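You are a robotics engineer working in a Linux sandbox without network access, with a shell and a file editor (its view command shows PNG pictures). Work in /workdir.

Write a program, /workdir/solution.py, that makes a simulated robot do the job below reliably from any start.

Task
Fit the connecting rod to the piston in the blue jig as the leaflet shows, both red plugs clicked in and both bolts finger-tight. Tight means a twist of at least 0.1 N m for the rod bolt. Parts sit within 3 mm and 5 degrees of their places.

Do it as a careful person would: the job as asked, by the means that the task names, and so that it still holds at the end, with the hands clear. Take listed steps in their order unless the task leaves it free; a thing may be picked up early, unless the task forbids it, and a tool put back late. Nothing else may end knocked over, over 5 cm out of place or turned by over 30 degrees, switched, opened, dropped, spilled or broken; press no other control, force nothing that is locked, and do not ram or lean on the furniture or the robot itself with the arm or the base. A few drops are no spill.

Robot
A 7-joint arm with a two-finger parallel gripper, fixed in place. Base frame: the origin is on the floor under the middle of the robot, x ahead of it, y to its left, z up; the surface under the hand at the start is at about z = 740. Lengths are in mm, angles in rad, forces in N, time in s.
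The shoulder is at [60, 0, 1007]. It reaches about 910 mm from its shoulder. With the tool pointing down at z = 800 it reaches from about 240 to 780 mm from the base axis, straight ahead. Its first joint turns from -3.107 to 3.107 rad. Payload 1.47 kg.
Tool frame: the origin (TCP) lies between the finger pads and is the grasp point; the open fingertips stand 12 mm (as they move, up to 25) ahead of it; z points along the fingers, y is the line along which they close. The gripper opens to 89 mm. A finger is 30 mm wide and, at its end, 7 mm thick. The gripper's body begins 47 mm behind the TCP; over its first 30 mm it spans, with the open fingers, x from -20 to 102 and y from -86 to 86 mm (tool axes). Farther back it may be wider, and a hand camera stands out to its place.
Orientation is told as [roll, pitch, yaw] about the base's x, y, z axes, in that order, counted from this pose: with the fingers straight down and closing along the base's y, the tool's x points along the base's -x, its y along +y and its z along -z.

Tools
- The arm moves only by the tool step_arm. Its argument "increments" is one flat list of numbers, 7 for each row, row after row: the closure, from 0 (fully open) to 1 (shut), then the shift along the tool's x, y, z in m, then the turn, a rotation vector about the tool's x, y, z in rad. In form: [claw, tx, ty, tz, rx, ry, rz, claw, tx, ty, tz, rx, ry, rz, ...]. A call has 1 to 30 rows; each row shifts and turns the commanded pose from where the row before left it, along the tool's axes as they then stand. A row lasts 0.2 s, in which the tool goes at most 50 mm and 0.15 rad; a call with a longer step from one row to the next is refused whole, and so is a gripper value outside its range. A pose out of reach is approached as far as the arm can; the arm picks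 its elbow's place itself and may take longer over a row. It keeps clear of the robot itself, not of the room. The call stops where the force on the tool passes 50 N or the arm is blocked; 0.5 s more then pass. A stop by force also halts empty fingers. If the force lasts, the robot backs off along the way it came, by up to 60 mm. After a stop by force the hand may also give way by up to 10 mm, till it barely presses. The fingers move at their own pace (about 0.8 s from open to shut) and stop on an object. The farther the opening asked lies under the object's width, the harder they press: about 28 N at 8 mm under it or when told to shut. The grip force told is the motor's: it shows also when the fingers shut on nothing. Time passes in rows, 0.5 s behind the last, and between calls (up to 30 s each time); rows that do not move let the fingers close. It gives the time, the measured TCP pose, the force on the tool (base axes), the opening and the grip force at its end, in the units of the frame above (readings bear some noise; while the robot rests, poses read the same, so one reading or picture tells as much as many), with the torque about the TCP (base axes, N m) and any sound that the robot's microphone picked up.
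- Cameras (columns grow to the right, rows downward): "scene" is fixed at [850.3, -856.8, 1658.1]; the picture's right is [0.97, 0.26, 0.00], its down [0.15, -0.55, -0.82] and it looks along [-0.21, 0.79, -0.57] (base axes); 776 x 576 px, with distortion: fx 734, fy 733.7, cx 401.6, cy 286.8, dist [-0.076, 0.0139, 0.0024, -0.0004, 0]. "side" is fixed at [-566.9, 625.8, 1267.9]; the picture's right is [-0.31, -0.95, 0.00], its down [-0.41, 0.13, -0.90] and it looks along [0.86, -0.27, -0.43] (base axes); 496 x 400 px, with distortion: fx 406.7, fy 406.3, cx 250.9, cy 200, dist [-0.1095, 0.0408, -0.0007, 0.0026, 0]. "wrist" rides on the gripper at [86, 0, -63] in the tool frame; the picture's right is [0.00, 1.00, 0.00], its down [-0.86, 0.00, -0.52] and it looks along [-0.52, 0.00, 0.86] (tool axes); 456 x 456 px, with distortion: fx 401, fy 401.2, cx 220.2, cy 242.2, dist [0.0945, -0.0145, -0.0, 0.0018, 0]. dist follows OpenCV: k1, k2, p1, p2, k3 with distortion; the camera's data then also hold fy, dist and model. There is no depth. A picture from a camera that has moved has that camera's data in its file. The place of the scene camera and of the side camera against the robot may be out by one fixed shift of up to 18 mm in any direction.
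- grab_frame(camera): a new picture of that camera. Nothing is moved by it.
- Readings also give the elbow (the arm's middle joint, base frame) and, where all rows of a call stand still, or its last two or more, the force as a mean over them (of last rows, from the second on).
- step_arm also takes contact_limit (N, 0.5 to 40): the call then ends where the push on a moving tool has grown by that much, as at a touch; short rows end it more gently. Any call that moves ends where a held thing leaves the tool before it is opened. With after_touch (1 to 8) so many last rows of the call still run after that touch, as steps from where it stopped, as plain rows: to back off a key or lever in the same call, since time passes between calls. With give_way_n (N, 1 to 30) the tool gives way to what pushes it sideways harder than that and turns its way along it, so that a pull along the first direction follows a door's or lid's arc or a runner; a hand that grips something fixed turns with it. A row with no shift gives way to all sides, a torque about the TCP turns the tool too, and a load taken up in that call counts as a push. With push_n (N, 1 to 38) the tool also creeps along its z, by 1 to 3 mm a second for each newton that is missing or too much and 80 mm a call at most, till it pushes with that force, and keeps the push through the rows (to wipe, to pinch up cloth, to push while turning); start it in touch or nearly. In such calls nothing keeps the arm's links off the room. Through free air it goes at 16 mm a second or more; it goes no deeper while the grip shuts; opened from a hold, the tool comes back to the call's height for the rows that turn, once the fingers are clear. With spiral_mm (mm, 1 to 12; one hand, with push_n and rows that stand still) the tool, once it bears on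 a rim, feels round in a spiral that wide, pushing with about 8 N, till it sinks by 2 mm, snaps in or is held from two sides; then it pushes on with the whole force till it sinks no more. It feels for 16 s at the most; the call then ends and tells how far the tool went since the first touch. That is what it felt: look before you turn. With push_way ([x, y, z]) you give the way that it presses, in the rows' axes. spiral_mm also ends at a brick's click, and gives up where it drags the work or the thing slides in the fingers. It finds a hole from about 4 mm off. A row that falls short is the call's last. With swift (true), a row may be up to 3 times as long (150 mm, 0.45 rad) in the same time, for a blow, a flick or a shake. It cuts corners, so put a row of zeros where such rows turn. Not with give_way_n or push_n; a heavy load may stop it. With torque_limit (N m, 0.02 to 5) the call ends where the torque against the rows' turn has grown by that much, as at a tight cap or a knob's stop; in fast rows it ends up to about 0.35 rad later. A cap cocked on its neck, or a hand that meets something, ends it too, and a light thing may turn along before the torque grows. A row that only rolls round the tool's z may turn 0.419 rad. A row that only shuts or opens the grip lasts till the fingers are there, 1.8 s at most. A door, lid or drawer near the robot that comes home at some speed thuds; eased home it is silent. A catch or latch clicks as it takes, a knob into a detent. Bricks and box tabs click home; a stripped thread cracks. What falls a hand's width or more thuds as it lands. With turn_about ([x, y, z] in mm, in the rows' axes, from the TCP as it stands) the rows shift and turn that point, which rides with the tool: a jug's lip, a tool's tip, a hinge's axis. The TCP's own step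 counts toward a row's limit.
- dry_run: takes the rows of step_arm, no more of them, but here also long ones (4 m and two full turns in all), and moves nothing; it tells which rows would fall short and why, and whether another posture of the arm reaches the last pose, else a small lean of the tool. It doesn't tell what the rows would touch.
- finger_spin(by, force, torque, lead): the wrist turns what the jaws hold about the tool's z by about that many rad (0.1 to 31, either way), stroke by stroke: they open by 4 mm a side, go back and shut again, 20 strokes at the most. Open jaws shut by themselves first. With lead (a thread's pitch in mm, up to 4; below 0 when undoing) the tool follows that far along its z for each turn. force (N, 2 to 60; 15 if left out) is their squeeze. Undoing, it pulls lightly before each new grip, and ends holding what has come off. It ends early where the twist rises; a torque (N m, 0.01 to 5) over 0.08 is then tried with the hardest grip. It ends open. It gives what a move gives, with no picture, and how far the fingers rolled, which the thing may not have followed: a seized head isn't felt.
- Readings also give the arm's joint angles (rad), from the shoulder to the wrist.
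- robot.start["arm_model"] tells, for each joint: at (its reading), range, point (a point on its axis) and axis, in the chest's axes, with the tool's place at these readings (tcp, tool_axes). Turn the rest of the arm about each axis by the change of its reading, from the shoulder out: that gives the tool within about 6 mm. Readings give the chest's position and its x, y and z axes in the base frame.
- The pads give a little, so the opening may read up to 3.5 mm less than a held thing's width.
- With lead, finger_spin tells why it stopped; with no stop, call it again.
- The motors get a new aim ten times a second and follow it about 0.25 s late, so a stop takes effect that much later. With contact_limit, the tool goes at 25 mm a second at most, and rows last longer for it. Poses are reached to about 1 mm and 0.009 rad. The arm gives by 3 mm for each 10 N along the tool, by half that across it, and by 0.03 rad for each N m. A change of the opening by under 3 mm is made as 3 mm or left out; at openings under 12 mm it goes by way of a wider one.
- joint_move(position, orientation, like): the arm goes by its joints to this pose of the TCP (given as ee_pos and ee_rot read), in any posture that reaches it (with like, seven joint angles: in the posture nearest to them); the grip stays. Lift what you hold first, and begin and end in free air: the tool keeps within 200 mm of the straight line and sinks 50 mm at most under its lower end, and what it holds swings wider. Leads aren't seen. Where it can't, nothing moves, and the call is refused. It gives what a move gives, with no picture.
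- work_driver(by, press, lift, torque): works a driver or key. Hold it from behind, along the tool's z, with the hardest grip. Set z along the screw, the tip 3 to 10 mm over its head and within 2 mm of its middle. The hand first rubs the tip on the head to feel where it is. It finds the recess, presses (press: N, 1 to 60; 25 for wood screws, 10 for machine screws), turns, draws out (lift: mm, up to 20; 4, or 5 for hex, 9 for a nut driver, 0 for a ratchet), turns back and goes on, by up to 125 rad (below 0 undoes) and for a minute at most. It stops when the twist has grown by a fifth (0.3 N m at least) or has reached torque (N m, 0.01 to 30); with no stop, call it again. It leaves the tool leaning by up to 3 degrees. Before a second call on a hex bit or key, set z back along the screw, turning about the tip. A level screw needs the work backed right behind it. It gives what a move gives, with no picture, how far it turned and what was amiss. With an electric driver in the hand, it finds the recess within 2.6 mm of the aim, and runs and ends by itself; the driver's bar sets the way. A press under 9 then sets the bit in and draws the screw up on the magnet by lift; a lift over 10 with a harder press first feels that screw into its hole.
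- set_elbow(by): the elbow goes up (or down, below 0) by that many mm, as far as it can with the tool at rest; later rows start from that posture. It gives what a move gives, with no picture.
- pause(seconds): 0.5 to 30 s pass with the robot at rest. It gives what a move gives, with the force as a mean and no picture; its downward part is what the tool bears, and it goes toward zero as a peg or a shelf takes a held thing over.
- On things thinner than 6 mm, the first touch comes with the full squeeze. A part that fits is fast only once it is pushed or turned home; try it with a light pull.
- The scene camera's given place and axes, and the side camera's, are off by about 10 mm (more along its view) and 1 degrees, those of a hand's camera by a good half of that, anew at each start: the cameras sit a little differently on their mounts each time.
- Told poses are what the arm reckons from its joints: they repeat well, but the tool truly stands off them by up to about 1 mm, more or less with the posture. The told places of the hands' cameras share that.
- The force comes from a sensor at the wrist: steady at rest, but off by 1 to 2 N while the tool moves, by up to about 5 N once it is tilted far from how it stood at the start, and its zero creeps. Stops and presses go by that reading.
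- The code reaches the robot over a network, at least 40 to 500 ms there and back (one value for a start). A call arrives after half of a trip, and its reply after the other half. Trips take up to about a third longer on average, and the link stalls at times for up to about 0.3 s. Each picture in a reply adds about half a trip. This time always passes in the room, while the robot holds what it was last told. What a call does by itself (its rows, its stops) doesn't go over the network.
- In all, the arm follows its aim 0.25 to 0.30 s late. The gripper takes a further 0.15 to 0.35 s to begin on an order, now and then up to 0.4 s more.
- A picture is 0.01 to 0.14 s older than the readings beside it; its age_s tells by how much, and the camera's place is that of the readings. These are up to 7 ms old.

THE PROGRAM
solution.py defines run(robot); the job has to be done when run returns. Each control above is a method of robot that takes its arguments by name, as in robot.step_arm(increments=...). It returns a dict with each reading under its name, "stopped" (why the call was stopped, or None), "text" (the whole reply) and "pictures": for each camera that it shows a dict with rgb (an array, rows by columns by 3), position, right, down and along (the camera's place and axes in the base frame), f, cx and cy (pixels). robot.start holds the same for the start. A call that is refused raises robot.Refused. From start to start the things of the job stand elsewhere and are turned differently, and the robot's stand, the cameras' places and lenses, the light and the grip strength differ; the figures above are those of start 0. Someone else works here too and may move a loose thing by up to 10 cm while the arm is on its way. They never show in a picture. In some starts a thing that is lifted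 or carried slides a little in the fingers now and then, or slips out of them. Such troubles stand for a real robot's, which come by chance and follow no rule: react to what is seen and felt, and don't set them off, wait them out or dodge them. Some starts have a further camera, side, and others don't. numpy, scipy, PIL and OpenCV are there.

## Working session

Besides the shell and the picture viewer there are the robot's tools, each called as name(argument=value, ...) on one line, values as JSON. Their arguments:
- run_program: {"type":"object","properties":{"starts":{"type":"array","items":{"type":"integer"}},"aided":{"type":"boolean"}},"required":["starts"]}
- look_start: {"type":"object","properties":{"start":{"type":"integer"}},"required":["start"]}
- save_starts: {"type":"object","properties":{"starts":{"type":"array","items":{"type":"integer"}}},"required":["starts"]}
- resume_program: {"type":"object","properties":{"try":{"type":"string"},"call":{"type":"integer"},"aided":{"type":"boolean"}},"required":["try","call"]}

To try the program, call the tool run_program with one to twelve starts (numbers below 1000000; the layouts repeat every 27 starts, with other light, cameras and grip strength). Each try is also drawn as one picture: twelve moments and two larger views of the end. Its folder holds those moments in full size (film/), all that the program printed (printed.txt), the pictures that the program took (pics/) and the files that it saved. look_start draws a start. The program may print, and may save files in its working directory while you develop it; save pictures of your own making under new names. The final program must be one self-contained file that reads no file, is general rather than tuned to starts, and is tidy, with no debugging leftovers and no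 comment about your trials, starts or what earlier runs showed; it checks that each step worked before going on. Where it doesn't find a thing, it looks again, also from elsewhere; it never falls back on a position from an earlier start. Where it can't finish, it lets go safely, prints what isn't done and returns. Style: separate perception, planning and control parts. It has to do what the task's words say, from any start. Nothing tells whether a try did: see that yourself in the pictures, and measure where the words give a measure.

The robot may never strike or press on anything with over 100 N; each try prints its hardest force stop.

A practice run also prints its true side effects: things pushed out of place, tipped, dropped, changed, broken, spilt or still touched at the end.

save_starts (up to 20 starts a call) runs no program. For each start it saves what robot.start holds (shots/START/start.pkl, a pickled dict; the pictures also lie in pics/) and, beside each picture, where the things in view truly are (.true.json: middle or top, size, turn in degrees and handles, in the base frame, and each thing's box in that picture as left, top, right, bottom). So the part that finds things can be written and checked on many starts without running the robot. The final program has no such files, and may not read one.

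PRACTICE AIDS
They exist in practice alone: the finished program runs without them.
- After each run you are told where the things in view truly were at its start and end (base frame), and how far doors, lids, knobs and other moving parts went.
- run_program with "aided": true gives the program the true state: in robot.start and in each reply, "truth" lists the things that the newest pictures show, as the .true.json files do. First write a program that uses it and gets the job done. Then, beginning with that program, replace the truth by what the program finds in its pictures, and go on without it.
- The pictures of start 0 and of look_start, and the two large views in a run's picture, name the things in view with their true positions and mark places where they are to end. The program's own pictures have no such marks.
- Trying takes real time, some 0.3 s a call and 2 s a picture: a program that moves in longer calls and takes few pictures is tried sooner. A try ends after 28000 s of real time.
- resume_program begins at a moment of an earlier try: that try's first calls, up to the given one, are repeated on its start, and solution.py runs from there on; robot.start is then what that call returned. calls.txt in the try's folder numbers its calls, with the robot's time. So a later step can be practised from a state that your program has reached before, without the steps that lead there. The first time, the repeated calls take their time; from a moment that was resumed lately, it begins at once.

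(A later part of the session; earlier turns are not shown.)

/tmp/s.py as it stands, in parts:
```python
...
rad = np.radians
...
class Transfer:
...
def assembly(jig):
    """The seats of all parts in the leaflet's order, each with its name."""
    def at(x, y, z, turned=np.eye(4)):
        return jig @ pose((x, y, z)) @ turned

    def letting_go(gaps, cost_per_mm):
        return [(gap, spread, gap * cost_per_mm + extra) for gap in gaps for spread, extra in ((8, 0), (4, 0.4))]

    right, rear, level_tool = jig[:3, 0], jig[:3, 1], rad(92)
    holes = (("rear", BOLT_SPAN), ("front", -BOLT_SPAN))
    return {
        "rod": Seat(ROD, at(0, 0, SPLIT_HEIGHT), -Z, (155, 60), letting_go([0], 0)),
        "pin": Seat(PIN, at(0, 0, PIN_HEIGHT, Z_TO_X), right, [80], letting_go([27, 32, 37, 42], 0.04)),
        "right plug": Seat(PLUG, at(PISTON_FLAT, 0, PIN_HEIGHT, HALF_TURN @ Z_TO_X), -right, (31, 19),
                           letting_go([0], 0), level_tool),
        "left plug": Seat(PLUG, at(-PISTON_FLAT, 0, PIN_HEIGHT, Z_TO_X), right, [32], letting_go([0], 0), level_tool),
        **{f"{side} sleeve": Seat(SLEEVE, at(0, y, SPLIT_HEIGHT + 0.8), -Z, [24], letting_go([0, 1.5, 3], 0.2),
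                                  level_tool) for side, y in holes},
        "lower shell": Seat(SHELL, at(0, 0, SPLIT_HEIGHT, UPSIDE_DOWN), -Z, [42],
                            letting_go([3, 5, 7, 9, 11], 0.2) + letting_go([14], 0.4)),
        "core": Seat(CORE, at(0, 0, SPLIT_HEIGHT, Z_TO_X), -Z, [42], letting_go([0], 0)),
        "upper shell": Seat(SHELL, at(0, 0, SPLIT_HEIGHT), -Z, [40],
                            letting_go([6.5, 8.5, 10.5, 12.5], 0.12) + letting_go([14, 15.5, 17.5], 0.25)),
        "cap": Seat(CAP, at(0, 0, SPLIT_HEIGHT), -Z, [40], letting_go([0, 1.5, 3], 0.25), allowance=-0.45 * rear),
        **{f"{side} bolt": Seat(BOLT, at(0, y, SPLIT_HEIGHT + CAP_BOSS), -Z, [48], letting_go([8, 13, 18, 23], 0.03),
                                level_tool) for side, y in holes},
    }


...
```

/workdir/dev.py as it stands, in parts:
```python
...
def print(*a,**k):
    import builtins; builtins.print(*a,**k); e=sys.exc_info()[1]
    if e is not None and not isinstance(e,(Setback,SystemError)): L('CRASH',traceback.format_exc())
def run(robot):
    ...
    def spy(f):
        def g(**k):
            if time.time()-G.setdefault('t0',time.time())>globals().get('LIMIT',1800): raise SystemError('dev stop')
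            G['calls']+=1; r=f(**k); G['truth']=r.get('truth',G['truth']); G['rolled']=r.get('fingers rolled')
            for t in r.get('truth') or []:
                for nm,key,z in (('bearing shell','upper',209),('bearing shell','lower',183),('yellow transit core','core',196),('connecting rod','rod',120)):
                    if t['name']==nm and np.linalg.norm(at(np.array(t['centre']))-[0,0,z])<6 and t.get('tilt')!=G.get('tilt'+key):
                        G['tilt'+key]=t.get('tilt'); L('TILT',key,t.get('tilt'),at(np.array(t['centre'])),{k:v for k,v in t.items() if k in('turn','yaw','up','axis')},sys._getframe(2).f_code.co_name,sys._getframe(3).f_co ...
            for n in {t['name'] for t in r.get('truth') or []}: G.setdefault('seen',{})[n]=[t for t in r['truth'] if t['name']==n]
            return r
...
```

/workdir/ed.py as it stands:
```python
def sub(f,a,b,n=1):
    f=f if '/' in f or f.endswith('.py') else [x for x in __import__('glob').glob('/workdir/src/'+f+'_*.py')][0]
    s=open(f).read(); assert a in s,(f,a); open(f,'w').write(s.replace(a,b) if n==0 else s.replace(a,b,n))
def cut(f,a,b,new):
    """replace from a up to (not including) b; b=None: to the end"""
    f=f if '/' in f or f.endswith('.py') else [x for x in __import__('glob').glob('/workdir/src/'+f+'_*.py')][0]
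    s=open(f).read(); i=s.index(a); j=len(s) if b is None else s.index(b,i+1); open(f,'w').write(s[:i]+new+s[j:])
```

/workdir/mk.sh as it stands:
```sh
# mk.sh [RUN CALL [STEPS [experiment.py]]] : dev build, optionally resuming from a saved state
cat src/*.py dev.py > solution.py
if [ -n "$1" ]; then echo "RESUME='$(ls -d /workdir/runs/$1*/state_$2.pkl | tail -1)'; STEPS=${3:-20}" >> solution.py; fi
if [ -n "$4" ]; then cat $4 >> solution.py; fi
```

```bash
cd /workdir && sed 's/the force on the tool.*as w//; s/{.yaw.: [-0-9.]*}//' runs/078_start158/log.txt | grep -v "TILT core" | cut -c1-170
```

```text
== core 0.0 [c351 p-1] clock 692 real 392 cpu 1
  TILT rod 0 [ -0.8  -1.  118.5]  travel tour [c352 p-1]
  TILT lower 0 [ -0.8  -0.8 182.5]  travel tour [c352 p-1]
  confirm True core [134.7 115.2  27.7] lying 0.52 by 0.7 mm 0.2 deg [c359 p1]
  plan None 0s
  ROUGH ('[144.8  95.9  47. ] tilt 15 lean 14 cam -69', 'w 48.0 op 52', 'STAGE [420.  -81.9  28. ]') 16s
  true_up 1.4 0.004 -> 0.5 0.005
  picked op 33.2 refit 2.8 mm 0.0 deg [c374 p3]
  carried [400.1 -72.3  46. ] tilt 15 lean 13 cam 141 gap 0 op 52.0 [c378 p3]
  touch 4 [400.1 -72.6  53.8] F[-1.5 -0.6  0.9] op 33.2  to go 12.8 [c380 p3]
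  advanced short 7.8 [400.1 -72.6  53.8] F[-1.5 -0.6  0.9] op 33.2  [c380 p3]
  left [388.6 -77.9  97.1] F[-1.3 -0.7  0.1] op 51.6  [c382 p3]
  confirm False core [420.  -82.1  35.7] z[ 0.83  0.55 -0.  ] 1.00 by 0.0 mm 0.0 deg [c388 p5]
  search core [420.  -82.1  35.7]
      confirm True cap [421.7  36.5   0. ] lying 0.59 by 0.2 mm 0.1 deg [c409 p11]
      confirm True shell [370.5  50.2  -0. ] lying 0.63 by 0.2 mm 0.1 deg [c409 p11]
    review 6 new: core [426.3 -82.7  28.1] lying 0.51 doubts [[291.0, -82.0], [276.0, -88.0]] lacking [] 5s [c409 p11]
  confirm True core [426.1 -83.2  28.1] lying 0.52 by 0.5 mm 0.3 deg [c416 p13]
  plan ('[426.1 -83.2  52.7] tilt 0 lean -0 cam 150', 'w 32.0 op 45', '') 0s
  picked op 32.1 refit 0.3 mm 0.0 deg [c425 p15]
  carried [  0.   -0.3 220.8] tilt 0 lean 0 cam 90 gap 0 op 40.0 [c428 p15]
  pads 0.34 [-0.3 -0.2] 0.0 deg true [ 0. -0. -1.] tilt 10 p16
  jig seen [0.1 0.4 0.7]
  true_up 0.9 0.003 -> 0.8 0.006
  TILT lower 14 [ -0.8  -3.7 182.5]  slide g [c433 p16]
  advanced short -1.1 [  0.5   0.9 220.2] F[-0.3 -1.1  2. ] op 32.1  [c433 p16]
  TILT lower 13 [ -0.8  -3.7 182.5]  rest set_jaws [c434 p16]
  left [  0.2   1.3 265.6] F[-0.1 -0.5  0.4] op 40.0  [c435 p16]
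  UNDER -10.9 [('-11.8', [0.0, 98.0]), ('-9.9', [1.0, -120.0])] [c444 p18]
  picked op 32.1 refit 2.2 mm 0.0 deg [c455 p20]
  !!! it has rolled the lower shell by 11 degrees [c455 p20]
recover [  0.6   0.9 263.5] F[-0.1 -0.4  0.1] op 32.1  [c455 p20]
touch 4 [426.2 -82.8  54.1] F[-0.2 -0.5  0.9] op 32.1  to go 6.4 [c461 p20]
advanced short 1.4 [426.2 -82.8  54.1] F[-0.2 -0.5  0.9] op 32.1  [c461 p20]
left [425.9 -83.1 100.4] F[-0.4 -0.4  0.2] op 44.8  [c463 p20]
== lower shell 0.0 [c463 p20] clock 927 real 554 cpu 27
  check 0.62 [ 0.4 -0.1 -0.6] r[-13.7  -0.1   0.2] true [-1.  0. -0.] tilt 13 [c471 p22]
  ROLL -13.7 shift 0.4 true [-0. -3. -0.] tilt 13 0s [c471 p22]
  jig seen [0.3 0.2 0.6]
  TILT lower 0 [ -0.1  -0.1 182.5]  slide g [c477 p23]
  touch 10 [  0.8 -22.3 220.6] F[ 0.1 -0.7  1.6] op 16.7  to go 5.3 [c477 p23]
  advanced short -2.9 [  0.8 -22.3 220.6] F[ 0.1 -0.7  1.6] op 16.7  [c477 p23]
  check 0.64 [ 0.5 -0.2 -0.4] r[ 0.3 -0.   0.2] true [-1.  0.  0.] tilt 0 [c484 p25]
  ROLL -2.4 shift 0.8 true [-0. -0. -0.] tilt 0 0s [c484 p25]
  jig seen [ 0.4  0.1 -0.1]
  advanced short -1.9 [  0.2 -22.4 220.9] F[ 0.  -2.5  8.3] op 16.7  [c489 p26]
  check 0.66 [ 0.7 -0.1 -0.3] r[ 0.3  0.1 -0.1] true [-1. -0. -0.] tilt 0 [c496 p28]
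  ROLL 0.3 shift 0.7 true [-0. -0. -0.] tilt 0 0s [c496 p28]
== core 0.5 [c496 p28] clock 982 real 593 cpu 29
  confirm True core [425.6 -82.2  28.2] lying 0.51 by 2.2 mm 0.1 deg [c503 p30]
  confirm True core [425.5 -82.4  28.2] lying 0.51 by 0.2 mm 0.0 deg [c510 p32]
  plan ('[425.5 -82.4  48.7] tilt 0 lean 0 cam -30', 'w 32.0 op 45', '') 0s
  picked op 32.1 refit 0.2 mm 0.0 deg [c520 p34]
  carried [ -0.   -0.  216.8] tilt 0 lean 0 cam 90 gap 0 op 40.0 [c522 p34]
  pads 0.39 [-1.9  1. ] 0.0 deg true [0. 1. 0.] tilt 8 p35
  carried [  0.7   1.9 217.9] tilt 0 lean 0 cam 90 gap 0 op 40.0 [c525 p35]
  jig seen [0.4 0.3 0.8]
  TILT lower 1 [ -0.1  -0.1 182.5]  slide g [c529 p36]
  touch 4 [  1.3   1.2 216.7] F[-0.2 -0.8  0.4] op 32.1  to go 1.2 [c529 p36]
  advanced short -2.0 [  1.3   1.2 216.7] F[-0.2 -0.8  0.4] op 32.1  [c529 p36]
  TILT lower 0 [ -0.1  -0.1 182.5]  rest set_jaws [c530 p36]
  left [  0.9   1.9 262.6] F[-0.4 -0.4  0.3] op 40.0  [c531 p36]
  UNDER -0.4 [('-0.4', [-0.0, 98.0]), ('-0.3', [1.0, -119.0])] [c540 p38]
  check 0.52 [ 0.4 -0.1 -2. ] r[ 0.  -0.6 -0.7] true [-1.  0.  0.] tilt 7 [c548 p40]
  check 0.55 [ 1.1 -0.1 -0.8] r[ 0.  -0.  -0.4] true [-1.  0. -1.] tilt 7 [c556 p42]
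  jig seen [0.1 0.1 0.1]
  advanced short 0.2 [ -0.1   0.1 230.9] F[-0.5 -0.4  0.4] op 43.5  [c562 p43]
  CLAMP core [c565 p43]
== upper shell 0.0 [c565 p43] clock 1090 real 655 cpu 33
  confirm True shell [370.3  50.2  -0.2] lying 0.62 by 0.2 mm 0.0 deg [c573 p45]
  plan ('[370.3  38.3  41.2] tilt 0 lean -0 cam 90', 'w 23.7 op 37', '') 0s
  picked op 23.5 refit 0.6 mm 0.1 deg [c582 p47]
  carried [  0.  -11.3 250. ] tilt 0 lean -0 cam 90 gap 12.5 op 31.7 [c585 p47]
  pads 0.72 [-0.1 -0.2] -0.0 deg true [-0. -0. -1.] tilt 180 p48
  jig seen [0.2 0.3 0.7]
  advanced short -0.6 [  0.1 -10.7 249.9] F[-0.5 -0.6  0.5] op 23.5  [c589 p48]
  TILT upper 180 [ -0.1  -0.1 208.5]  rest set_jaws [c590 p48]
  left [  0.5 -10.5 295.3] F[-0.4 -0.6  0.6] op 32.1  [c591 p48]
  check 0.63 [ 0.8 -0.2 -0.6] r[-0.2 -0.3 -1.1] true [-1.  0. -0.] tilt 180 [c597 p50]
== cap 0.0 [c597 p50] clock 1152 real 693 cpu 34
  confirm True cap [421.6  36.3   0.1] lying 0.63 by 0.3 mm 0.0 deg [c606 p52]
  plan ('[420.2  26.5  52.1] tilt 10 lean 0 cam 82', 'w 24.0 op 37', '') 0s
  picked op 24.0 refit 0.5 mm 0.3 deg [c616 p54]
  carried [  0.   -9.4 249.3] tilt 10 lean -0 cam 90 gap 1.5 op 32.0 [c619 p54]
  pads 0.66 [0.4 0.3] -0.3 deg true [-1.  0. -0.] tilt 0 p55
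  jig seen [0.3 0.4 0.7]
  advanced short -2.1 [ -0.1 -10.3 248.1] F[-0.7 -1.   1.3] op 24.0  [c623 p55]
  left [ -0.2 -18.1 291.4] F[-0.8 -0.7  0.7] op 32.1  [c625 p55]
  check 0.68 [ 0.1 -0.2 -0.3] r[-0.  -0.1 -0. ] true [-1. -1. -0.] tilt 0 [c632 p57]
  check 0.60 [ 0.4 -0.  -1.1] r[-0.   0.2 -0.2] true [-1. -1. -1.] tilt 9 [c640 p59]
FINAL pin [1 0 0]/3; lower shell [0 0 0]/0; core [-1 -1 -2]/9; upper shell [ 0  0 -1]/180;
end [c642 p59] clock 1235 real 753 cpu 36
```

```bash
cd /workdir && python - <<'E'
from ed import *
sub('p5','allowance=-0.45 * rear),','allowance=forward),')
sub('p5','right, rear, level_tool = jig[:3, 0], jig[:3, 1], rad(92)','right, forward, level_tool = jig[:3, 0], -0.4 * jig[:3, 1], rad(92)')
sub('p5','''-Z, [42], letting_go([0], 0)),
        "upper shell"''','''-Z, [42], letting_go([0], 0), allowance=forward),
        "upper shell"''')
s=open('dev.py').read().replace("globals().get('LIMIT',1800)","globals().get('LIMIT',2400)"); open('dev.py','w').write(s)
E
cat src/*.py > /tmp/s.py; python chk.py /tmp/s.py; awk 'length>120{print FILENAME": "FNR}' src/*.py; grep -n "allowance" src/*.py; python -c "
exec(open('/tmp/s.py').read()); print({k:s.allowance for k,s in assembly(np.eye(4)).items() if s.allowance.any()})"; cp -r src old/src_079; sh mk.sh
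```

```text
used once: ['__getitem__', '__len__']
dups []
src/p4_grasp.py:59:    The allowance shifts the aim against what the wrist camera shows.
src/p4_grasp.py:63:                 bias=0.0, allowance=0 * Z):
src/p4_grasp.py:65:        self.options, self.steepest, self.bias, self.allowance = options, steepest, bias, allowance
src/p5_seats.py:21:        "core": Seat(CORE, at(0, 0, SPLIT_HEIGHT, Z_TO_X), -Z, [42], letting_go([0], 0), allowance=forward),
src/p5_seats.py:24:        "cap": Seat(CAP, at(0, 0, SPLIT_HEIGHT), -Z, [40], letting_go([0, 1.5, 3], 0.25), allowance=forward),
src/q3_handler.py:112:        visit.shift(seat.allowance)
src/q4_job.py:200:            seat.allowance = seat.allowance + 0.7 * np.sign(roll) * scene.jig[:3, 1]
{'core': array([-0. , -0.4, -0. ]), 'cap': array([-0. , -0.4, -0. ])}
```

run_program(starts=[168,169,170,171,172])

```text
start 168: the program ran to its end; ended at 1690 s after 872 calls; force stops 0; side effects: none; picture: runs/079_start168/film.png
truly, at the start (base frame, mm): connecting rod middle [599.0, -253.0, 831.0], turned -92.0 degrees; rod bearing cap middle [513.0, -528.0, 757.0], turned -172.0 degrees; bare piston middle [636.0, -90.0, 790.0], turned -90.0 degrees; gudgeon pin middle [565.0, 30.0, 761.0], turned -147.0 degrees; bearing shell middle [608.0, -568.0, 753.0], turned -95.0 degrees; bearing shell middle [647.0, -501.0, 753.0], turned -96.0 degrees; yellow transit core middle [497.0, -225.0, 768.0], turned 3.0 degrees; dowel sleeve middle [528.0, -109.0, 746.0], turned 80.0 degrees; dowel sleeve middle [499.0, 115.0, 756.0], turned 80.0 degrees; red pin plug middle [586.0, 107.0, 767.0], turned 80.0 degrees; red pin plug middle [539.0, -363.0, 767.0], turned 81.0 degrees; rod bolt middle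 [749.0, 237.0, 747.0], turned 100.0 degrees; rod bolt middle [531.0, 96.0, 755.0], turned 36.0 degrees
truly, at the end (base frame, mm): connecting rod middle [636.0, -90.0, 859.0], turned -90.0 degrees; rod bearing cap middle [636.0, -90.0, 953.0], turned -90.0 degrees; bare piston middle [636.0, -91.0, 790.0], turned -90.0 degrees; gudgeon pin middle [636.0, -91.0, 801.0], turned -90.0 degrees; bearing shell middle [636.0, -90.0, 923.0], turned -90.0 degrees; bearing shell middle [635.0, -91.0, 949.0], turned -90.0 degrees; yellow transit core middle [636.0, -91.0, 935.0], turned 90.0 degrees; dowel sleeve middle [599.0, -90.0, 937.0], turned -48.0 degrees; dowel sleeve middle [672.0, -90.0, 937.0], turned -49.0 degrees; red pin plug middle [636.0, -54.0, 801.0], turned -180.0 degrees; red pin plug middle [636.0, -127.0, 801.0], turned 0.0 degrees; rod bolt middle [599.0, -90.0, 947.0], turned 121.0 degrees; rod bolt middle [672.0, -90.0, 947.0], turned -129.0 degrees; orange rod stand middle [609.0, -254.0, 816.0], turned -92.0 degrees
core: it does not go in
rear bolt: the arm was stopped on its way (the held thing left the tool)
front bolt: the arm was stopped on its way (the held thing left the tool)
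All parts are fitted.

start 169: the program ran to its end; ended at 1514 s after 773 calls; force stops 0; side effects: none; picture: runs/079_start169/film.png
truly, at the start (base frame, mm): 
truly, at the end (base frame, mm): connecting rod middle [436.0, 360.0, 859.0], turned -91.0 degrees; rod bearing cap middle [435.0, 360.0, 953.0], turned 89.0 degrees; bare piston middle [436.0, 360.0, 790.0], turned -90.0 degrees; gudgeon pin middle [436.0, 359.0, 801.0], turned 90.0 degrees; bearing shell middle [434.0, 359.0, 923.0], turned 90.0 degrees; bearing shell middle [437.0, 359.0, 949.0], turned -90.0 degrees; yellow transit core middle [435.0, 360.0, 935.0], turned 90.0 degrees; dowel sleeve middle [472.0, 360.0, 937.0], turned 84.0 degrees; red pin plug middle [436.0, 397.0, 801.0], turned 180.0 degrees; red pin plug middle [436.0, 323.0, 801.0], turned 0.0 degrees; rod bolt middle [399.0, 361.0, 947.0], turned 112.0 degrees; rod bolt middle [472.0, 360.0, 947.0], turned 99.0 degrees; orange rod stand middle [434.0, 197.0, 816.0], turned -92.0 degrees; narrow parts board middle [446.0, 69.0, 753.0], turned -90.0 degrees
All parts are fitted.

start 170: the program ran to its end; ended at 2012 s after 971 calls; force stops 0; side effects: none; picture: runs/079_start170/film.png
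truly, at the start (base frame, mm): connecting rod middle [656.0, -143.0, 831.0], turned -75.0 degrees; rod bearing cap middle [747.0, -390.0, 757.0], turned 6.0 degrees; bare piston middle [636.0, 10.0, 790.0], turned -90.0 degrees; gudgeon pin middle [523.0, -27.0, 754.0], turned 93.0 degrees; bearing shell middle [537.0, -138.0, 753.0], turned 59.0 degrees; bearing shell middle [686.0, -391.0, 753.0], turned -105.0 degrees; yellow transit core middle [592.0, -420.0, 768.0], turned 26.0 degrees; dowel sleeve middle [568.0, 224.0, 756.0], turned -66.0 degrees; dowel sleeve middle [761.0, -44.0, 748.0], turned 99.0 degrees; red pin plug middle [624.0, 220.0, 767.0], turned 83.0 degrees; red pin plug middle [529.0, -276.0, 767.0], turned 83.0 degrees; rod bolt middle [503.0, 273.0, 747.0], turned 130.0 degrees; rod bolt middle [501.0, 216.0, 747.0], turned 175.0 degrees
truly, at the end (base frame, mm): connecting rod middle [636.0, 10.0, 859.0], turned -90.0 degrees; rod bearing cap middle [636.0, 10.0, 953.0], turned 90.0 degrees; bare piston middle [636.0, 10.0, 790.0], turned -90.0 degrees; gudgeon pin middle [636.0, 10.0, 801.0], turned -90.0 degrees; bearing shell middle [636.0, 10.0, 923.0], turned -90.0 degrees; bearing shell middle [637.0, 10.0, 949.0], turned -90.0 degrees; yellow transit core middle [636.0, 11.0, 935.0], turned 89.0 degrees; red pin plug middle [636.0, 47.0, 801.0], turned 0.0 degrees; red pin plug middle [636.0, -27.0, 801.0], turned 0.0 degrees; rod bolt middle [673.0, 10.0, 947.0], turned 86.0 degrees; rod bolt middle [600.0, 11.0, 947.0], turned -52.0 degrees; orange rod stand middle [663.0, -141.0, 816.0], turned -74.0 degrees
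rod: it is needed once more, to rake the sleeve out
rod: it is needed once more, to rake the sleeve out
rear sleeve: the jaws did not close on the sleeve as they should
All parts are fitted.

start 171: the program ran to its end; ended at 1888 s after 815 calls; force stops 0; side effects: none; picture: runs/079_start171/film.png
truly, at the start (base frame, mm): connecting rod middle [440.0, 461.0, 831.0], turned -53.0 degrees; rod bearing cap middle [604.0, 227.0, 757.0], turned 35.0 degrees; bare piston middle [337.0, 563.0, 790.0], turned -45.0 degrees; gudgeon pin middle [135.0, 583.0, 761.0], turned -6.0 degrees; bearing shell middle [705.0, 295.0, 753.0], turned -107.0 degrees; bearing shell middle [628.0, 318.0, 753.0], turned -61.0 degrees; yellow transit core middle [493.0, 412.0, 771.0], turned 150.0 degrees; dowel sleeve middle [251.0, 612.0, 748.0], turned -52.0 degrees; dowel sleeve middle [345.0, 408.0, 748.0], turned 89.0 degrees; red pin plug middle [173.0, 684.0, 767.0], turned 128.0 degrees; red pin plug middle [463.0, 294.0, 767.0], turned 133.0 degrees; rod bolt middle [155.0, 816.0, 747.0], turned 118.0 degrees; rod bolt middle [534.0, 564.0, 746.0], turned 130.0 degrees
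truly, at the end (base frame, mm): connecting rod middle [337.0, 563.0, 859.0], turned -45.0 degrees; rod bearing cap middle [336.0, 564.0, 953.0], turned -45.0 degrees; bare piston middle [337.0, 563.0, 790.0], turned -42.0 degrees; gudgeon pin middle [338.0, 562.0, 801.0], turned 138.0 degrees; bearing shell middle [336.0, 563.0, 923.0], turned -45.0 degrees; bearing shell middle [336.0, 564.0, 949.0], turned -45.0 degrees; yellow transit core middle [337.0, 563.0, 935.0], turned 135.0 degrees; dowel sleeve middle [362.0, 590.0, 937.0], turned -92.0 degrees; dowel sleeve middle [310.0, 538.0, 937.0], turned -27.0 degrees; red pin plug middle [310.0, 588.0, 801.0], turned -132.0 degrees; red pin plug middle [364.0, 538.0, 801.0], turned 48.0 degrees; rod bolt middle [602.0, 210.0, 747.0], turned -134.0 degrees; rod bolt middle [545.0, 577.0, 746.0], turned 4.0 degrees; orange rod stand middle [448.0, 467.0, 816.0], turned -53.0 degrees; narrow parts board middle [523.0, 361.0, 753.0], turned -40.0 degrees
rod: it is needed once more, to rake the bolt out
rear bolt: there is no way to take the bolt
rear bolt: there is no way to take the bolt
rear bolt: there is no way to take the bolt
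rear bolt: there is no way to take the bolt
rear bolt: there is no way to take the bolt
rear bolt: there is no way to take the bolt
dev stop

start 172: the program ran to its end; ended at 1564 s after 752 calls; force stops 0; side effects: none; picture: runs/079_start172/film.png
truly, at the start (base frame, mm): 
truly, at the end (base frame, mm): connecting rod middle [492.0, -54.0, 859.0], turned -135.0 degrees; rod bearing cap middle [492.0, -55.0, 953.0], turned -135.0 degrees; bare piston middle [492.0, -54.0, 790.0], turned -135.0 degrees; gudgeon pin middle [492.0, -55.0, 801.0], turned 45.0 degrees; bearing shell middle [492.0, -56.0, 923.0], turned 45.0 degrees; bearing shell middle [492.0, -54.0, 949.0], turned -135.0 degrees; yellow transit core middle [492.0, -55.0, 935.0], turned -135.0 degrees; red pin plug middle [518.0, -28.0, 801.0], turned 136.0 degrees; red pin plug middle [466.0, -80.0, 801.0], turned -45.0 degrees; rod bolt middle [467.0, -28.0, 947.0], turned 56.0 degrees; rod bolt middle [518.0, -80.0, 947.0], turned 85.0 degrees; orange rod stand middle [368.0, -138.0, 816.0], turned -141.0 degrees; narrow parts board middle [294.0, -230.0, 753.0], turned -134.0 degrees; wide parts board middle [631.0, 118.0, 759.0], turned -138.0 degrees
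All parts are fitted.
```

```bash
cd /workdir; grep -h "^end" runs/079_*/log.txt; grep -H UNDER runs/079_*/log.txt | cut -c6-140; awk '/^== core/{p=1} p' runs/079_start169/log.txt | sed 's/the force on the tool.*as w//' | grep -vE "confirm|plan|picked|stroke False|left|true_up" | cut -c1-150; for r in 168 170 171 172; do awk '/^== cap/{p=1} /^== rear bolt/{p=0} p' runs/079_start$r/log.txt | grep -E "PECK|spiral" | cut -c1-110; done
```

```text
end [c872 p169] clock 1690 real 1354 cpu 161
end [c773 p148] clock 1514 real 1247 cpu 187
end [c971 p203] clock 2012 real 2107 cpu 451
end [c815 p163] clock 1887 real 2509 cpu 1184
end [c752 p141] clock 1564 real 1232 cpu 183
079_start168/log.txt:  UNDER -0.1 [('-0.4', [1.0, 98.0]), ('0.3', [1.0, -120.0])] [c522 p101]
079_start169/log.txt:  UNDER -0.2 [('-0.4', [0.0, 97.0]), ('0.0', [1.0, -142.0])] [c439 p87]
079_start170/log.txt:  UNDER -0.3 [('0.0', [-0.0, 97.0]), ('-0.6', [1.0, -119.0])] [c697 p156]
079_start171/log.txt:  UNDER -0.9 [('-0.4', [-0.0, 97.0]), ('-1.3', [1.0, -114.0])] [c510 p104]
079_start172/log.txt:  UNDER -0.7 [('-1.3', [0.0, 98.0]), ('0.0', [1.0, -143.0])] [c460 p87]
== core 0.0 [c392 p80] clock 773 real 696 cpu 128
  route JJJL 3s
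  route LJJJ 2s
  carried [  0.   -0.9 221.4] tilt 0 lean 0 cam 90 gap 0 op 40.0 [c426 p84]
  pads 0.35 [0.2 0.2] 0.0 deg  p85
  jig seen [0.3 0.6 1.7]
  advanced short -1.9 [  0.6  -1.2 221.5] F[-0.1  0.4  1.4] op 31.8  [c430 p85]
  UNDER -0.2 [('-0.4', [0.0, 97.0]), ('0.0', [1.0, -142.0])] [c439 p87]
  check 0.51 [ 1.6 -0.1 -0.3] r[-0.  -0.1  0.3]  [c445 p89]
  check 0.48 [0.8 0.3 0.5] r[-0.  -0.3  0.6]  [c451 p91]
== upper shell 0.0 [c451 p91] clock 876 real 755 cpu 134
  carried [  0.    0.4 251. ] tilt 0 lean -0 cam 90 gap 14 op 31.7 [c469 p95]
  pads 0.60 [-0.1 -0.1] -0.0 deg  p96
  jig seen [0.2 0.4 1.2]
  advanced short 0.2 [  0.2   0.3 252.3] F[ 0.2 -0.2 -0.5] op 23.7  [c473 p96]
  check 0.66 [0.3 0.1 0.2] r[-0.   0.3 -0.2]  [c481 p98]
== cap 0.0 [c481 p98] clock 927 real 787 cpu 136
  carried [  0.   10.2 249.3] tilt 10 lean -0 cam 90 gap 1.5 op 32.0 [c501 p102]
  pads 0.69 [0.  0.1] -0.3 deg  p103
  jig seen [-0.   0.7  1.1]
  advanced short -2.3 [ -0.3  10.  248.2] F[ 0.8 -0.9  1.6] op 24.1  [c505 p103]
  check 0.66 [ 0.8 -0.4  0.2] r[-0.1  0.4 -0. ]  [c513 p105]
  check 0.79 [ 2.5  0.4 -1.1] r[0.  1.7 1.3]  [c519 p107]
  jig seen [0.1 0.4 1.4]
  advanced short -0.1 [  0.2   0.5 232. ] F[ 0.5 -0.1 -0.1] op 43.7  [c525 p108]
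  CLAMP core [c528 p108]
== rear bolt 0.0 [c528 p108] clock 1002 real 845 cpu 139
  carried [466.2 -10.7  27.5] tilt 7 lean -0 cam -30 gap 0 op 20.3 [c550 p112]
  touch 4 [465.4 -11.1  26.7] F[ 0.3 -0.7  1.1] op 7.8  to go 4.3 [c552 p112]
  advanced short -0.8 [465.4 -11.1  26.7] F[ 0.3 -0.7  1.1] op 7.8  [c552 p112]
  carried [-12.3  24.2 253. ] tilt 75 lean 0 cam -135 gap 8 op 21.6 [c573 p116]
  pads 0.67 [-0.8 -1.3] 6.2 deg  p117
  carried [-14.5  22.5 249.8] tilt 81 lean -0 cam -133 gap 8 op 21.6 [c576 p117]
  jig seen [ 1.3 -0.1  0.2]
  advanced short -0.6 [-13.4  21.9 249.4] F[ 0.2 -0.4 -0.3] op 13.3  [c580 p118]
  check 0.58 [ 0.1 -0.2  5.3] r[ 0.1  0.3 -0. ]  [c592 p120]
  jig seen [-0.4 -0.4  0.2]
  advanced short -1.0 [ -0.9  36.3 251.9] F[ 0.2 -0.1  0.2] op 21.8  [c598 p121]
  stroke True q7 -1.54 [ -0.7  36.4 252.5] F[0.2 0.1 0.4] op 22.6  3.3 s real 4
  stroke True q7 -1.45 [ -0.4  36.4 252.4] F[ 0.5 -0.1  0.3] op 22.6  3.3 s real 5
  screw True None [ -0.4  36.6 252.3] F[ 0.3 -0.1 -0. ] op 22.6  [c617 p121]
  check 0.65 [ 0.3 -0.1  0.2] r[ 0.1  0.3 -0. ]  [c627 p123]
== front bolt 0.0 [c627 p123] clock 1211 real 996 cpu 146
  ROUGH None 14s
  SHOVE bolt [-300.2  -60.1    9.4] z[-0.56  0.81 -0.18] 0.63 ('[-271.5  -69.7   37.6] tilt 31 lean 29 cam -137', 0.0, array([-29., -50.])) 7s
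  search bolt [-321.1 -118.4   11.6]
    review 6 new: bolt [-304.2  -65.8    8.5] lying 0.58 doubts [[-198.0, -34.0]] lacking [] 9s [c677 p133]
  carried [434.2   7.9  31.6] tilt 7 lean 0 cam 150 gap 0 op 26.6 [c701 p137]
  touch 4 [434.7   7.8  31.4] F[ 0.2 -0.1  0.7] op 13.3  to go 4.8 [c703 p137]
  advanced short -0.3 [434.7   7.8  31.4] F[ 0.2 -0.1  0.7] op 13.3  [c703 p137]
  carried [ -8.6 -51.4 252.7] tilt 75 lean 0 cam -120 gap 8 op 21.6 [c723 p141]
  pads 0.58 [-0.4 -0.2] 0.2 deg  p142
  jig seen [ 0.3  1.  -0.3]
  touch 4 [ -9.1 -50.5 255. ] F[-0.4 -0.6  1.1] op 13.3  to go 3.0 [c727 p142]
  advanced short 3.0 [ -9.1 -50.5 255. ] F[-0.4 -0.6  1.1] op 13.3  [c727 p142]
  spiral 5 3 moved [ 0.3 -0.9 -6.3] [ -8.8 -51.4 248.7] F[-0.2 -1.4  4.1] op 13.3 it sank and bears again, or is held from two  [c728 p142]
  pads 0.62 [-0.  0.] 0.1 deg  p143
  check 0.58 [1.1 0.5 4.7] r[ 0.  -0.1  0. ]  [c740 p145]
  jig seen [-0.   0.1  0.7]
  advanced short -1.0 [ -0.1 -35.8 252.4] F[-0.2 -0.   0.3] op 21.8  [c746 p146]
  stroke True q7 -1.65 [  0.1 -36.1 252.2] F[-0.1  0.3  0.3] op 22.6  3.6 s real 5
  stroke True q7 -1.61 [ -0.3 -36.  252.2] F[0.1 0.1 0.4] op 22.6  3.1 s real 4
  screw True None [ -0.4 -36.4 252.3] F[ 0.1 -0.1 -0. ] op 22.6  [c765 p146]
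  check 0.66 [-0.5 -0.1  0.2] r[ 0.2 -0.2  0. ]  [c772 p148]
end [c773 p148] clock 1514 real 1247 cpu 187
  PECK False [0. 0. 0.] [  0.1   0.  258.4] F[-0.2  0.7 -1.8] op 24.1 the force on the tool changed by as much
  spiral 5 3 moved [-0.2 -0.8 -8.5] [ -0.1  -0.8 249.9] F[-0.5  0.2  2.2] op 24.1 it sank and bears again, or 
  PECK False [0. 0. 0.] [  1.1  -0.4 257.7] F[-0.4  0.6 -2. ] op 24.0 the force on the tool changed by as much
  spiral 5 3 moved [-2.8  0.6 -8.4] [ -1.7   0.2 249.3] F[-0.2  1.4  2.5] op 24.0 it sank and bears again, or 
```

```bash
cd /workdir && sed 's/the force on the tool.*as w//' runs/079_start171/log.txt | grep -E "^==|SHOVE|!!!|bolt|ROUGH|not firm|touch 4.5" | cut -c1-190 | head -80; grep -n "def is_stuck" -B22 -A22 src/p4*.py | cut -d- -f3- | cut -c1-130
```

```text
review 25 new: plug [-204.8  -30.1   27.1] z[ 1. -0.  0.] 0.49; plug [ 282.6 -101.3   26.8] z[-1.  -0.1  0. ] 0.51; pin [-156.9 -128.    21.7] lying 0.51; cap [426.6 -48.7  -0.2] lying 0.64;
== rod 0.0 [c93 p24] clock 142 real 244 cpu 78
  SHOVE? stuck True bolt [-311.4   39.     8.5] lying 0.59 12s
  SHOVE? stuck True bolt [144.1 129.3   8.3] lying 0.57 15s
  SHOVE bolt [-311.4   39.     8.5] lying 0.59 None 0s
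  SHOVE bolt [144.1 129.3   8.3] lying 0.57 ('[130.6 113.9 147. ] tilt 13 lean -1 cam -46', 24.0, array([97., -0.])) 13s
      confirm False bolt [236.  129.2   8.3] lying 0.57 by 0.0 mm 0.0 deg [c189 p47]
    review 6 new: bolt [212.9 155.5   8.2] lying 0.58 doubts [[162.0, 80.0], [417.0, 155.0], [198.0, 38.0]] lacking [] 12s [c189 p47]
  SHOVE? stuck True bolt [-311.4   39.     8.5] lying 0.59 12s
  !!! it is needed once more, to rake the bolt out [c189 p47]
== rod 0.5 [c189 p47] clock 389 real 544 cpu 152
  SHOVE? stuck True bolt [-311.4   39.     8.5] lying 0.59 11s
  SHOVE? stuck True bolt [212.9 155.5   8.2] lying 0.58 11s
  SHOVE bolt [-311.4   39.     8.5] lying 0.59 None 0s
  SHOVE bolt [212.9 155.5   8.2] lying 0.58 None 77s
== pin 0.0 [c229 p56] clock 543 real 767 cpu 258
== right plug 0.0 [c267 p62] clock 617 real 813 cpu 262
== left plug 0.0 [c301 p67] clock 692 real 856 cpu 264
== rear sleeve 0.0 [c340 p72] clock 796 real 950 cpu 269
== front sleeve 0.0 [c382 p80] clock 873 real 996 cpu 272
== lower shell 0.0 [c423 p87] clock 948 real 1042 cpu 275
== core 0.0 [c474 p97] clock 1034 real 1098 cpu 278
== upper shell 0.0 [c537 p109] clock 1139 real 1160 cpu 281
== cap 0.0 [c573 p116] clock 1204 real 1201 cpu 282
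== rear bolt 0.0 [c630 p127] clock 1303 real 1304 cpu 285
  confirm True bolt [-311.9   39.2    8.4] lying 0.65 by 0.5 mm 0.5 deg [c637 p129]
  ROUGH ('[-307.7   29.7   31.4] tilt 23 lean -23 cam 60', 'w 20.0 op 24', 'STAGE [430.3 -74.7   8.2]') 13s
  SHOVE bolt [-311.9   39.2    8.4] lying 0.65 None 0s
  confirm True bolt [213.  155.2   8.2] lying 0.60 by 0.3 mm 0.2 deg [c665 p133]
  ROUGH None 9s
  SHOVE bolt [213.  155.2   8.2] lying 0.60 ('[242.9 138.6  29.7] tilt 20 lean -4 cam -59', 0.0, array([-37., -10.])) 49s
  confirm False bolt [180.1 146.4   8.3] lying 0.60 by 0.0 mm 0.0 deg [c691 p135]
  search bolt [167.7 145.5   6.7]
    review 6 new: bolt [183.8 155.4   8.3] lying 0.57 doubts [[27.0, 89.0], [165.0, 80.0], [183.0, 80.0]] lacking [] 15s [c717 p141]
  confirm True bolt [183.8 155.3   8.3] lying 0.62 by 0.1 mm 0.2 deg [c730 p143]
  ROUGH None 11s
  SHOVE bolt [183.8 155.3   8.3] lying 0.62 ('[212.7 139.6  29.5] tilt 33 lean 25 cam -99', 0.0, array([-43., -11.])) 42s
  confirm False bolt [143.6 144.6   8.3] lying 0.62 by 0.0 mm 0.0 deg [c748 p145]
  search bolt [131.3 146.1   6.7]
    review 6 new: bolt [149.2 155.    8.2] lying 0.57 doubts [[-54.0, 86.0], [171.0, 80.0], [6.0, 89.0]] lacking [] 15s [c775 p151]
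  confirm True bolt [149.1 155.1   8.3] lying 0.61 by 0.1 mm 0.1 deg [c785 p153]
  ROUGH None 15s
  SHOVE bolt [149.1 155.1   8.3] lying 0.61 None 116s
  !!! there is no way to take the bolt [c785 p153]
== rear bolt 0.5 [c785 p153] clock 1711 real 1822 cpu 586
  confirm True bolt [149.1 154.9   8.3] lying 0.57 by 0.2 mm 0.2 deg [c791 p155]
  ROUGH None 15s
  SHOVE bolt [149.1 154.9   8.3] lying 0.57 None 112s
  !!! there is no way to take the bolt [c791 p155]
== rear bolt 1.0 [c791 p155] clock 1746 real 1970 cpu 716
  confirm True bolt [149.2 154.9   8.3] lying 0.57 by 0.1 mm 0.1 deg [c797 p157]
  ROUGH None 13s
  SHOVE bolt [149.2 154.9   8.3] lying 0.57 None 105s
  !!! there is no way to take the bolt [c797 p157]
== rear bolt 1.5 [c797 p157] clock 1781 real 2109 cpu 837
  confirm True bolt [149.1 155.    8.3] lying 0.57 by 0.2 mm 0.1 deg [c803 p159]
  ROUGH None 12s
  SHOVE bolt [149.1 155.    8.3] lying 0.57 None 93s
  !!! there is no way to take the bolt [c803 p159]
== rear bolt 2.0 [c803 p159] clock 1817 real 2234 cpu 944
  confirm True bolt [148.9 154.8   8.3] lying 0.57 by 0.2 mm 0.1 deg [c809 p161]
  ROUGH None 12s
  SHOVE bolt [148.9 154.8   8.3] lying 0.57 None 104s
  !!! there is no way to take the bolt [c809 p161]
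== rear bolt 2.5 [c809 p161] clock 1852 real 2370 cpu 1063
  confirm True bolt [148.9 154.9   8.3] lying 0.56 by 0.1 mm 0.0 deg [c815 p163]
  ROUGH None 14s
  SHOVE bolt [148.9 154.9   8.3] lying 0.56 None 105s
  !!! there is no way to take the bolt [c815 p163]
== rear bolt 3.0 [c815 p163] clock 1887 real 2509 cpu 1184

    def ease(by):
        there = shifted(tools, by)
        rooms = [3 * space.of_blades(there, opening, 5), *(balls.clearance(there, space.bodies, 15) for balls in hand)]
        return np.mean(np.sort(np.min([*rooms, 0.5 * kinematics.slack(there)], axis=0))[-5:])

    found, now = [], ease(0 * Z) if len(tools) else np.inf
    room = next(body for body in space.bodies if body.mesh is ROOM)
    for bearing, length in grid(span(0, 345, 15), (15, 30, 55, 90, 125)):
        by = length * level(rad(bearing))
        path = shifted(np.tile(part.T, (16, 1, 1)), np.linspace(by / 16, 1.1 * by, 16) + 2 * Z)
        on_bench = in_box(apply(inv(room.T), part.middle + by)[:2], BENCH[0] + 45, BENCH[1] + [-45, 10])
        if on_bench and skin.clearance(path, space.bodies, 1).min() > -0.5 and len(tools):
            found.append((ease(by) - now, by))
    return [by for gain, by in sorted(found, key=lambda pair: -pair[0]) if gain > 1.5]


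def within_grasp(space, part, by=0.0):
    """Whether one of the grips that are known for the part could get at it, were it shifted so far."""
    return np.isfinite(Station(space, Seat(part.kind, shifted(upright(part), by)), holds_of(part.kind)).least).any()


src/p4b_rough.py:152:def is_stuck(space, part):
    """Whether neither a known grip nor a good choice of upright rough holds could take the part where it lies."""
    if not part.lying or within_grasp(space, part):
        return False
    holds, (enough, dearest) = rough_holds(space, part), (10, 2.0) if part.kind.lathed else (40, np.inf)
    return len(holds) < enough or sum(not aslant(tool) for tool in part.T @ holds.T[holds.cost < dearest]) < enough


class Fingertips:
    """Pushes with the fingers; half of a push is of use too."""

    load, nose, shortest, firm, sway = None, NOSE, 0.0, 2.3, 3

    def __init__(self, opening):
        self.opening, self.bodies = opening, fingers(np.eye(4), opening)

    def starts(self, part, way):
        return random_tools(part.middle - 10 * way, self.nose, [15, 3 + 0.6 * self.opening, 8], 10000)

    def crowding(self, space, poses):
        return crowding(space, poses, np.full(len(poses), self.opening))
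```

```bash
cd /workdir && cp solution.py old/solution_dev_079.py; cat src/*.py > solution.py && python3 chk.py solution.py; wc solution.py; python3 -c "import ast;ast.parse(open('solution.py').read())"; grep -n "open(\|pickle\|imwrite\|truth\|\.save(" solution.py | head; ls; ls old
```

```text
used once: ['__getitem__', '__len__']
dups []
  3139  19363 159001 solution.py
D4.npy
chk.py
dev.py
devlib.py
e1.py
e10.py
e11.py
e12.py
e13.py
e14.py
e15.py
e16.py
e17.py
e2.py
e3.py
e4.py
e5.py
e6.py
e7.py
e8.py
e9.py
e_back.py
e_bold.py
e_peck.py
e_tip.py
ed.py
exp1.py
f1.py
f2.py
f3.py
f4.py
f5.py
fd.py
fitdims.py
harness.py
jig1.pkl
jig4.pkl
lib.py
lib0.py
log.txt
m1.py
m10.py
m2.py
m3.py
m4.py
m5.py
m6.py
m7.py
m8.py
m9.py
meas.py
mk.sh
mont.py
o1.txt
old
pics
pics.py
roll.py
runs
shots
show.py
slips.py
solution.py
src
start0
sum.py
t0.py
t1.py
t10.py
t11.py
t12.py
t13.py
t14.py
t15.py
t16.py
t17.py
t18.py
t19.py
t2.py
t20.py
t21.py
t22.py
t23.py
t24.py
t25.py
t26.py
t27.py
t28.py
t29.py
t3.py
t30.py
t31.py
t32.py
t33.py
t34.py
t35.py
t36.py
t37.py
t38.py
t39.py
t4.py
t40.py
t41.py
t42.py
t43.py
t44.py
t45.py
t46.py
t47.py
t48.py
t49.py
t5.py
t50.py
t51.py
t52.py
t53.py
t6.py
t60.py
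t61.py
t62.py
t63.py
t64.py
t65.py
t66.py
t67.py
t68.py
t69.py
t7.py
t70.py
t71.py
t72.py
t73.py
t74.py
t75.py
t76.py
t77.py
t78.py
t79.py
t8.py
t80.py
t81.py
t82.py
t83.py
t84.py
t85.py
t86.py
t9.py
t90.py
t91.py
t92.py
t93.py
t_kin.py
tr.py
truthlib.py
v
x1.py
x2.py
x3.py
x4.py
x5.py
x6.py
x7.py
x8.py
b_mesh.py
d1_view.py
solution_dev_079.py
src_033
src_039
src_043
src_045
src_048
src_052
src_057
src_061
src_068
src_069
src_070
src_073
src_073b
src_074
src_075
src_077
src_079
```

```bash
cd /workdir; nproc; uptime; ls -t runs | head -12
```

```text
2
 14:35:34 up  1:52,  0 users,  load average: 0.31, 0.69, 0.80
079_start171
079_start170
079_start168
079_start169
079_start172
078_start158
077_start166
077_start163
077_start158
077_start190
077_start193
076_start163
```

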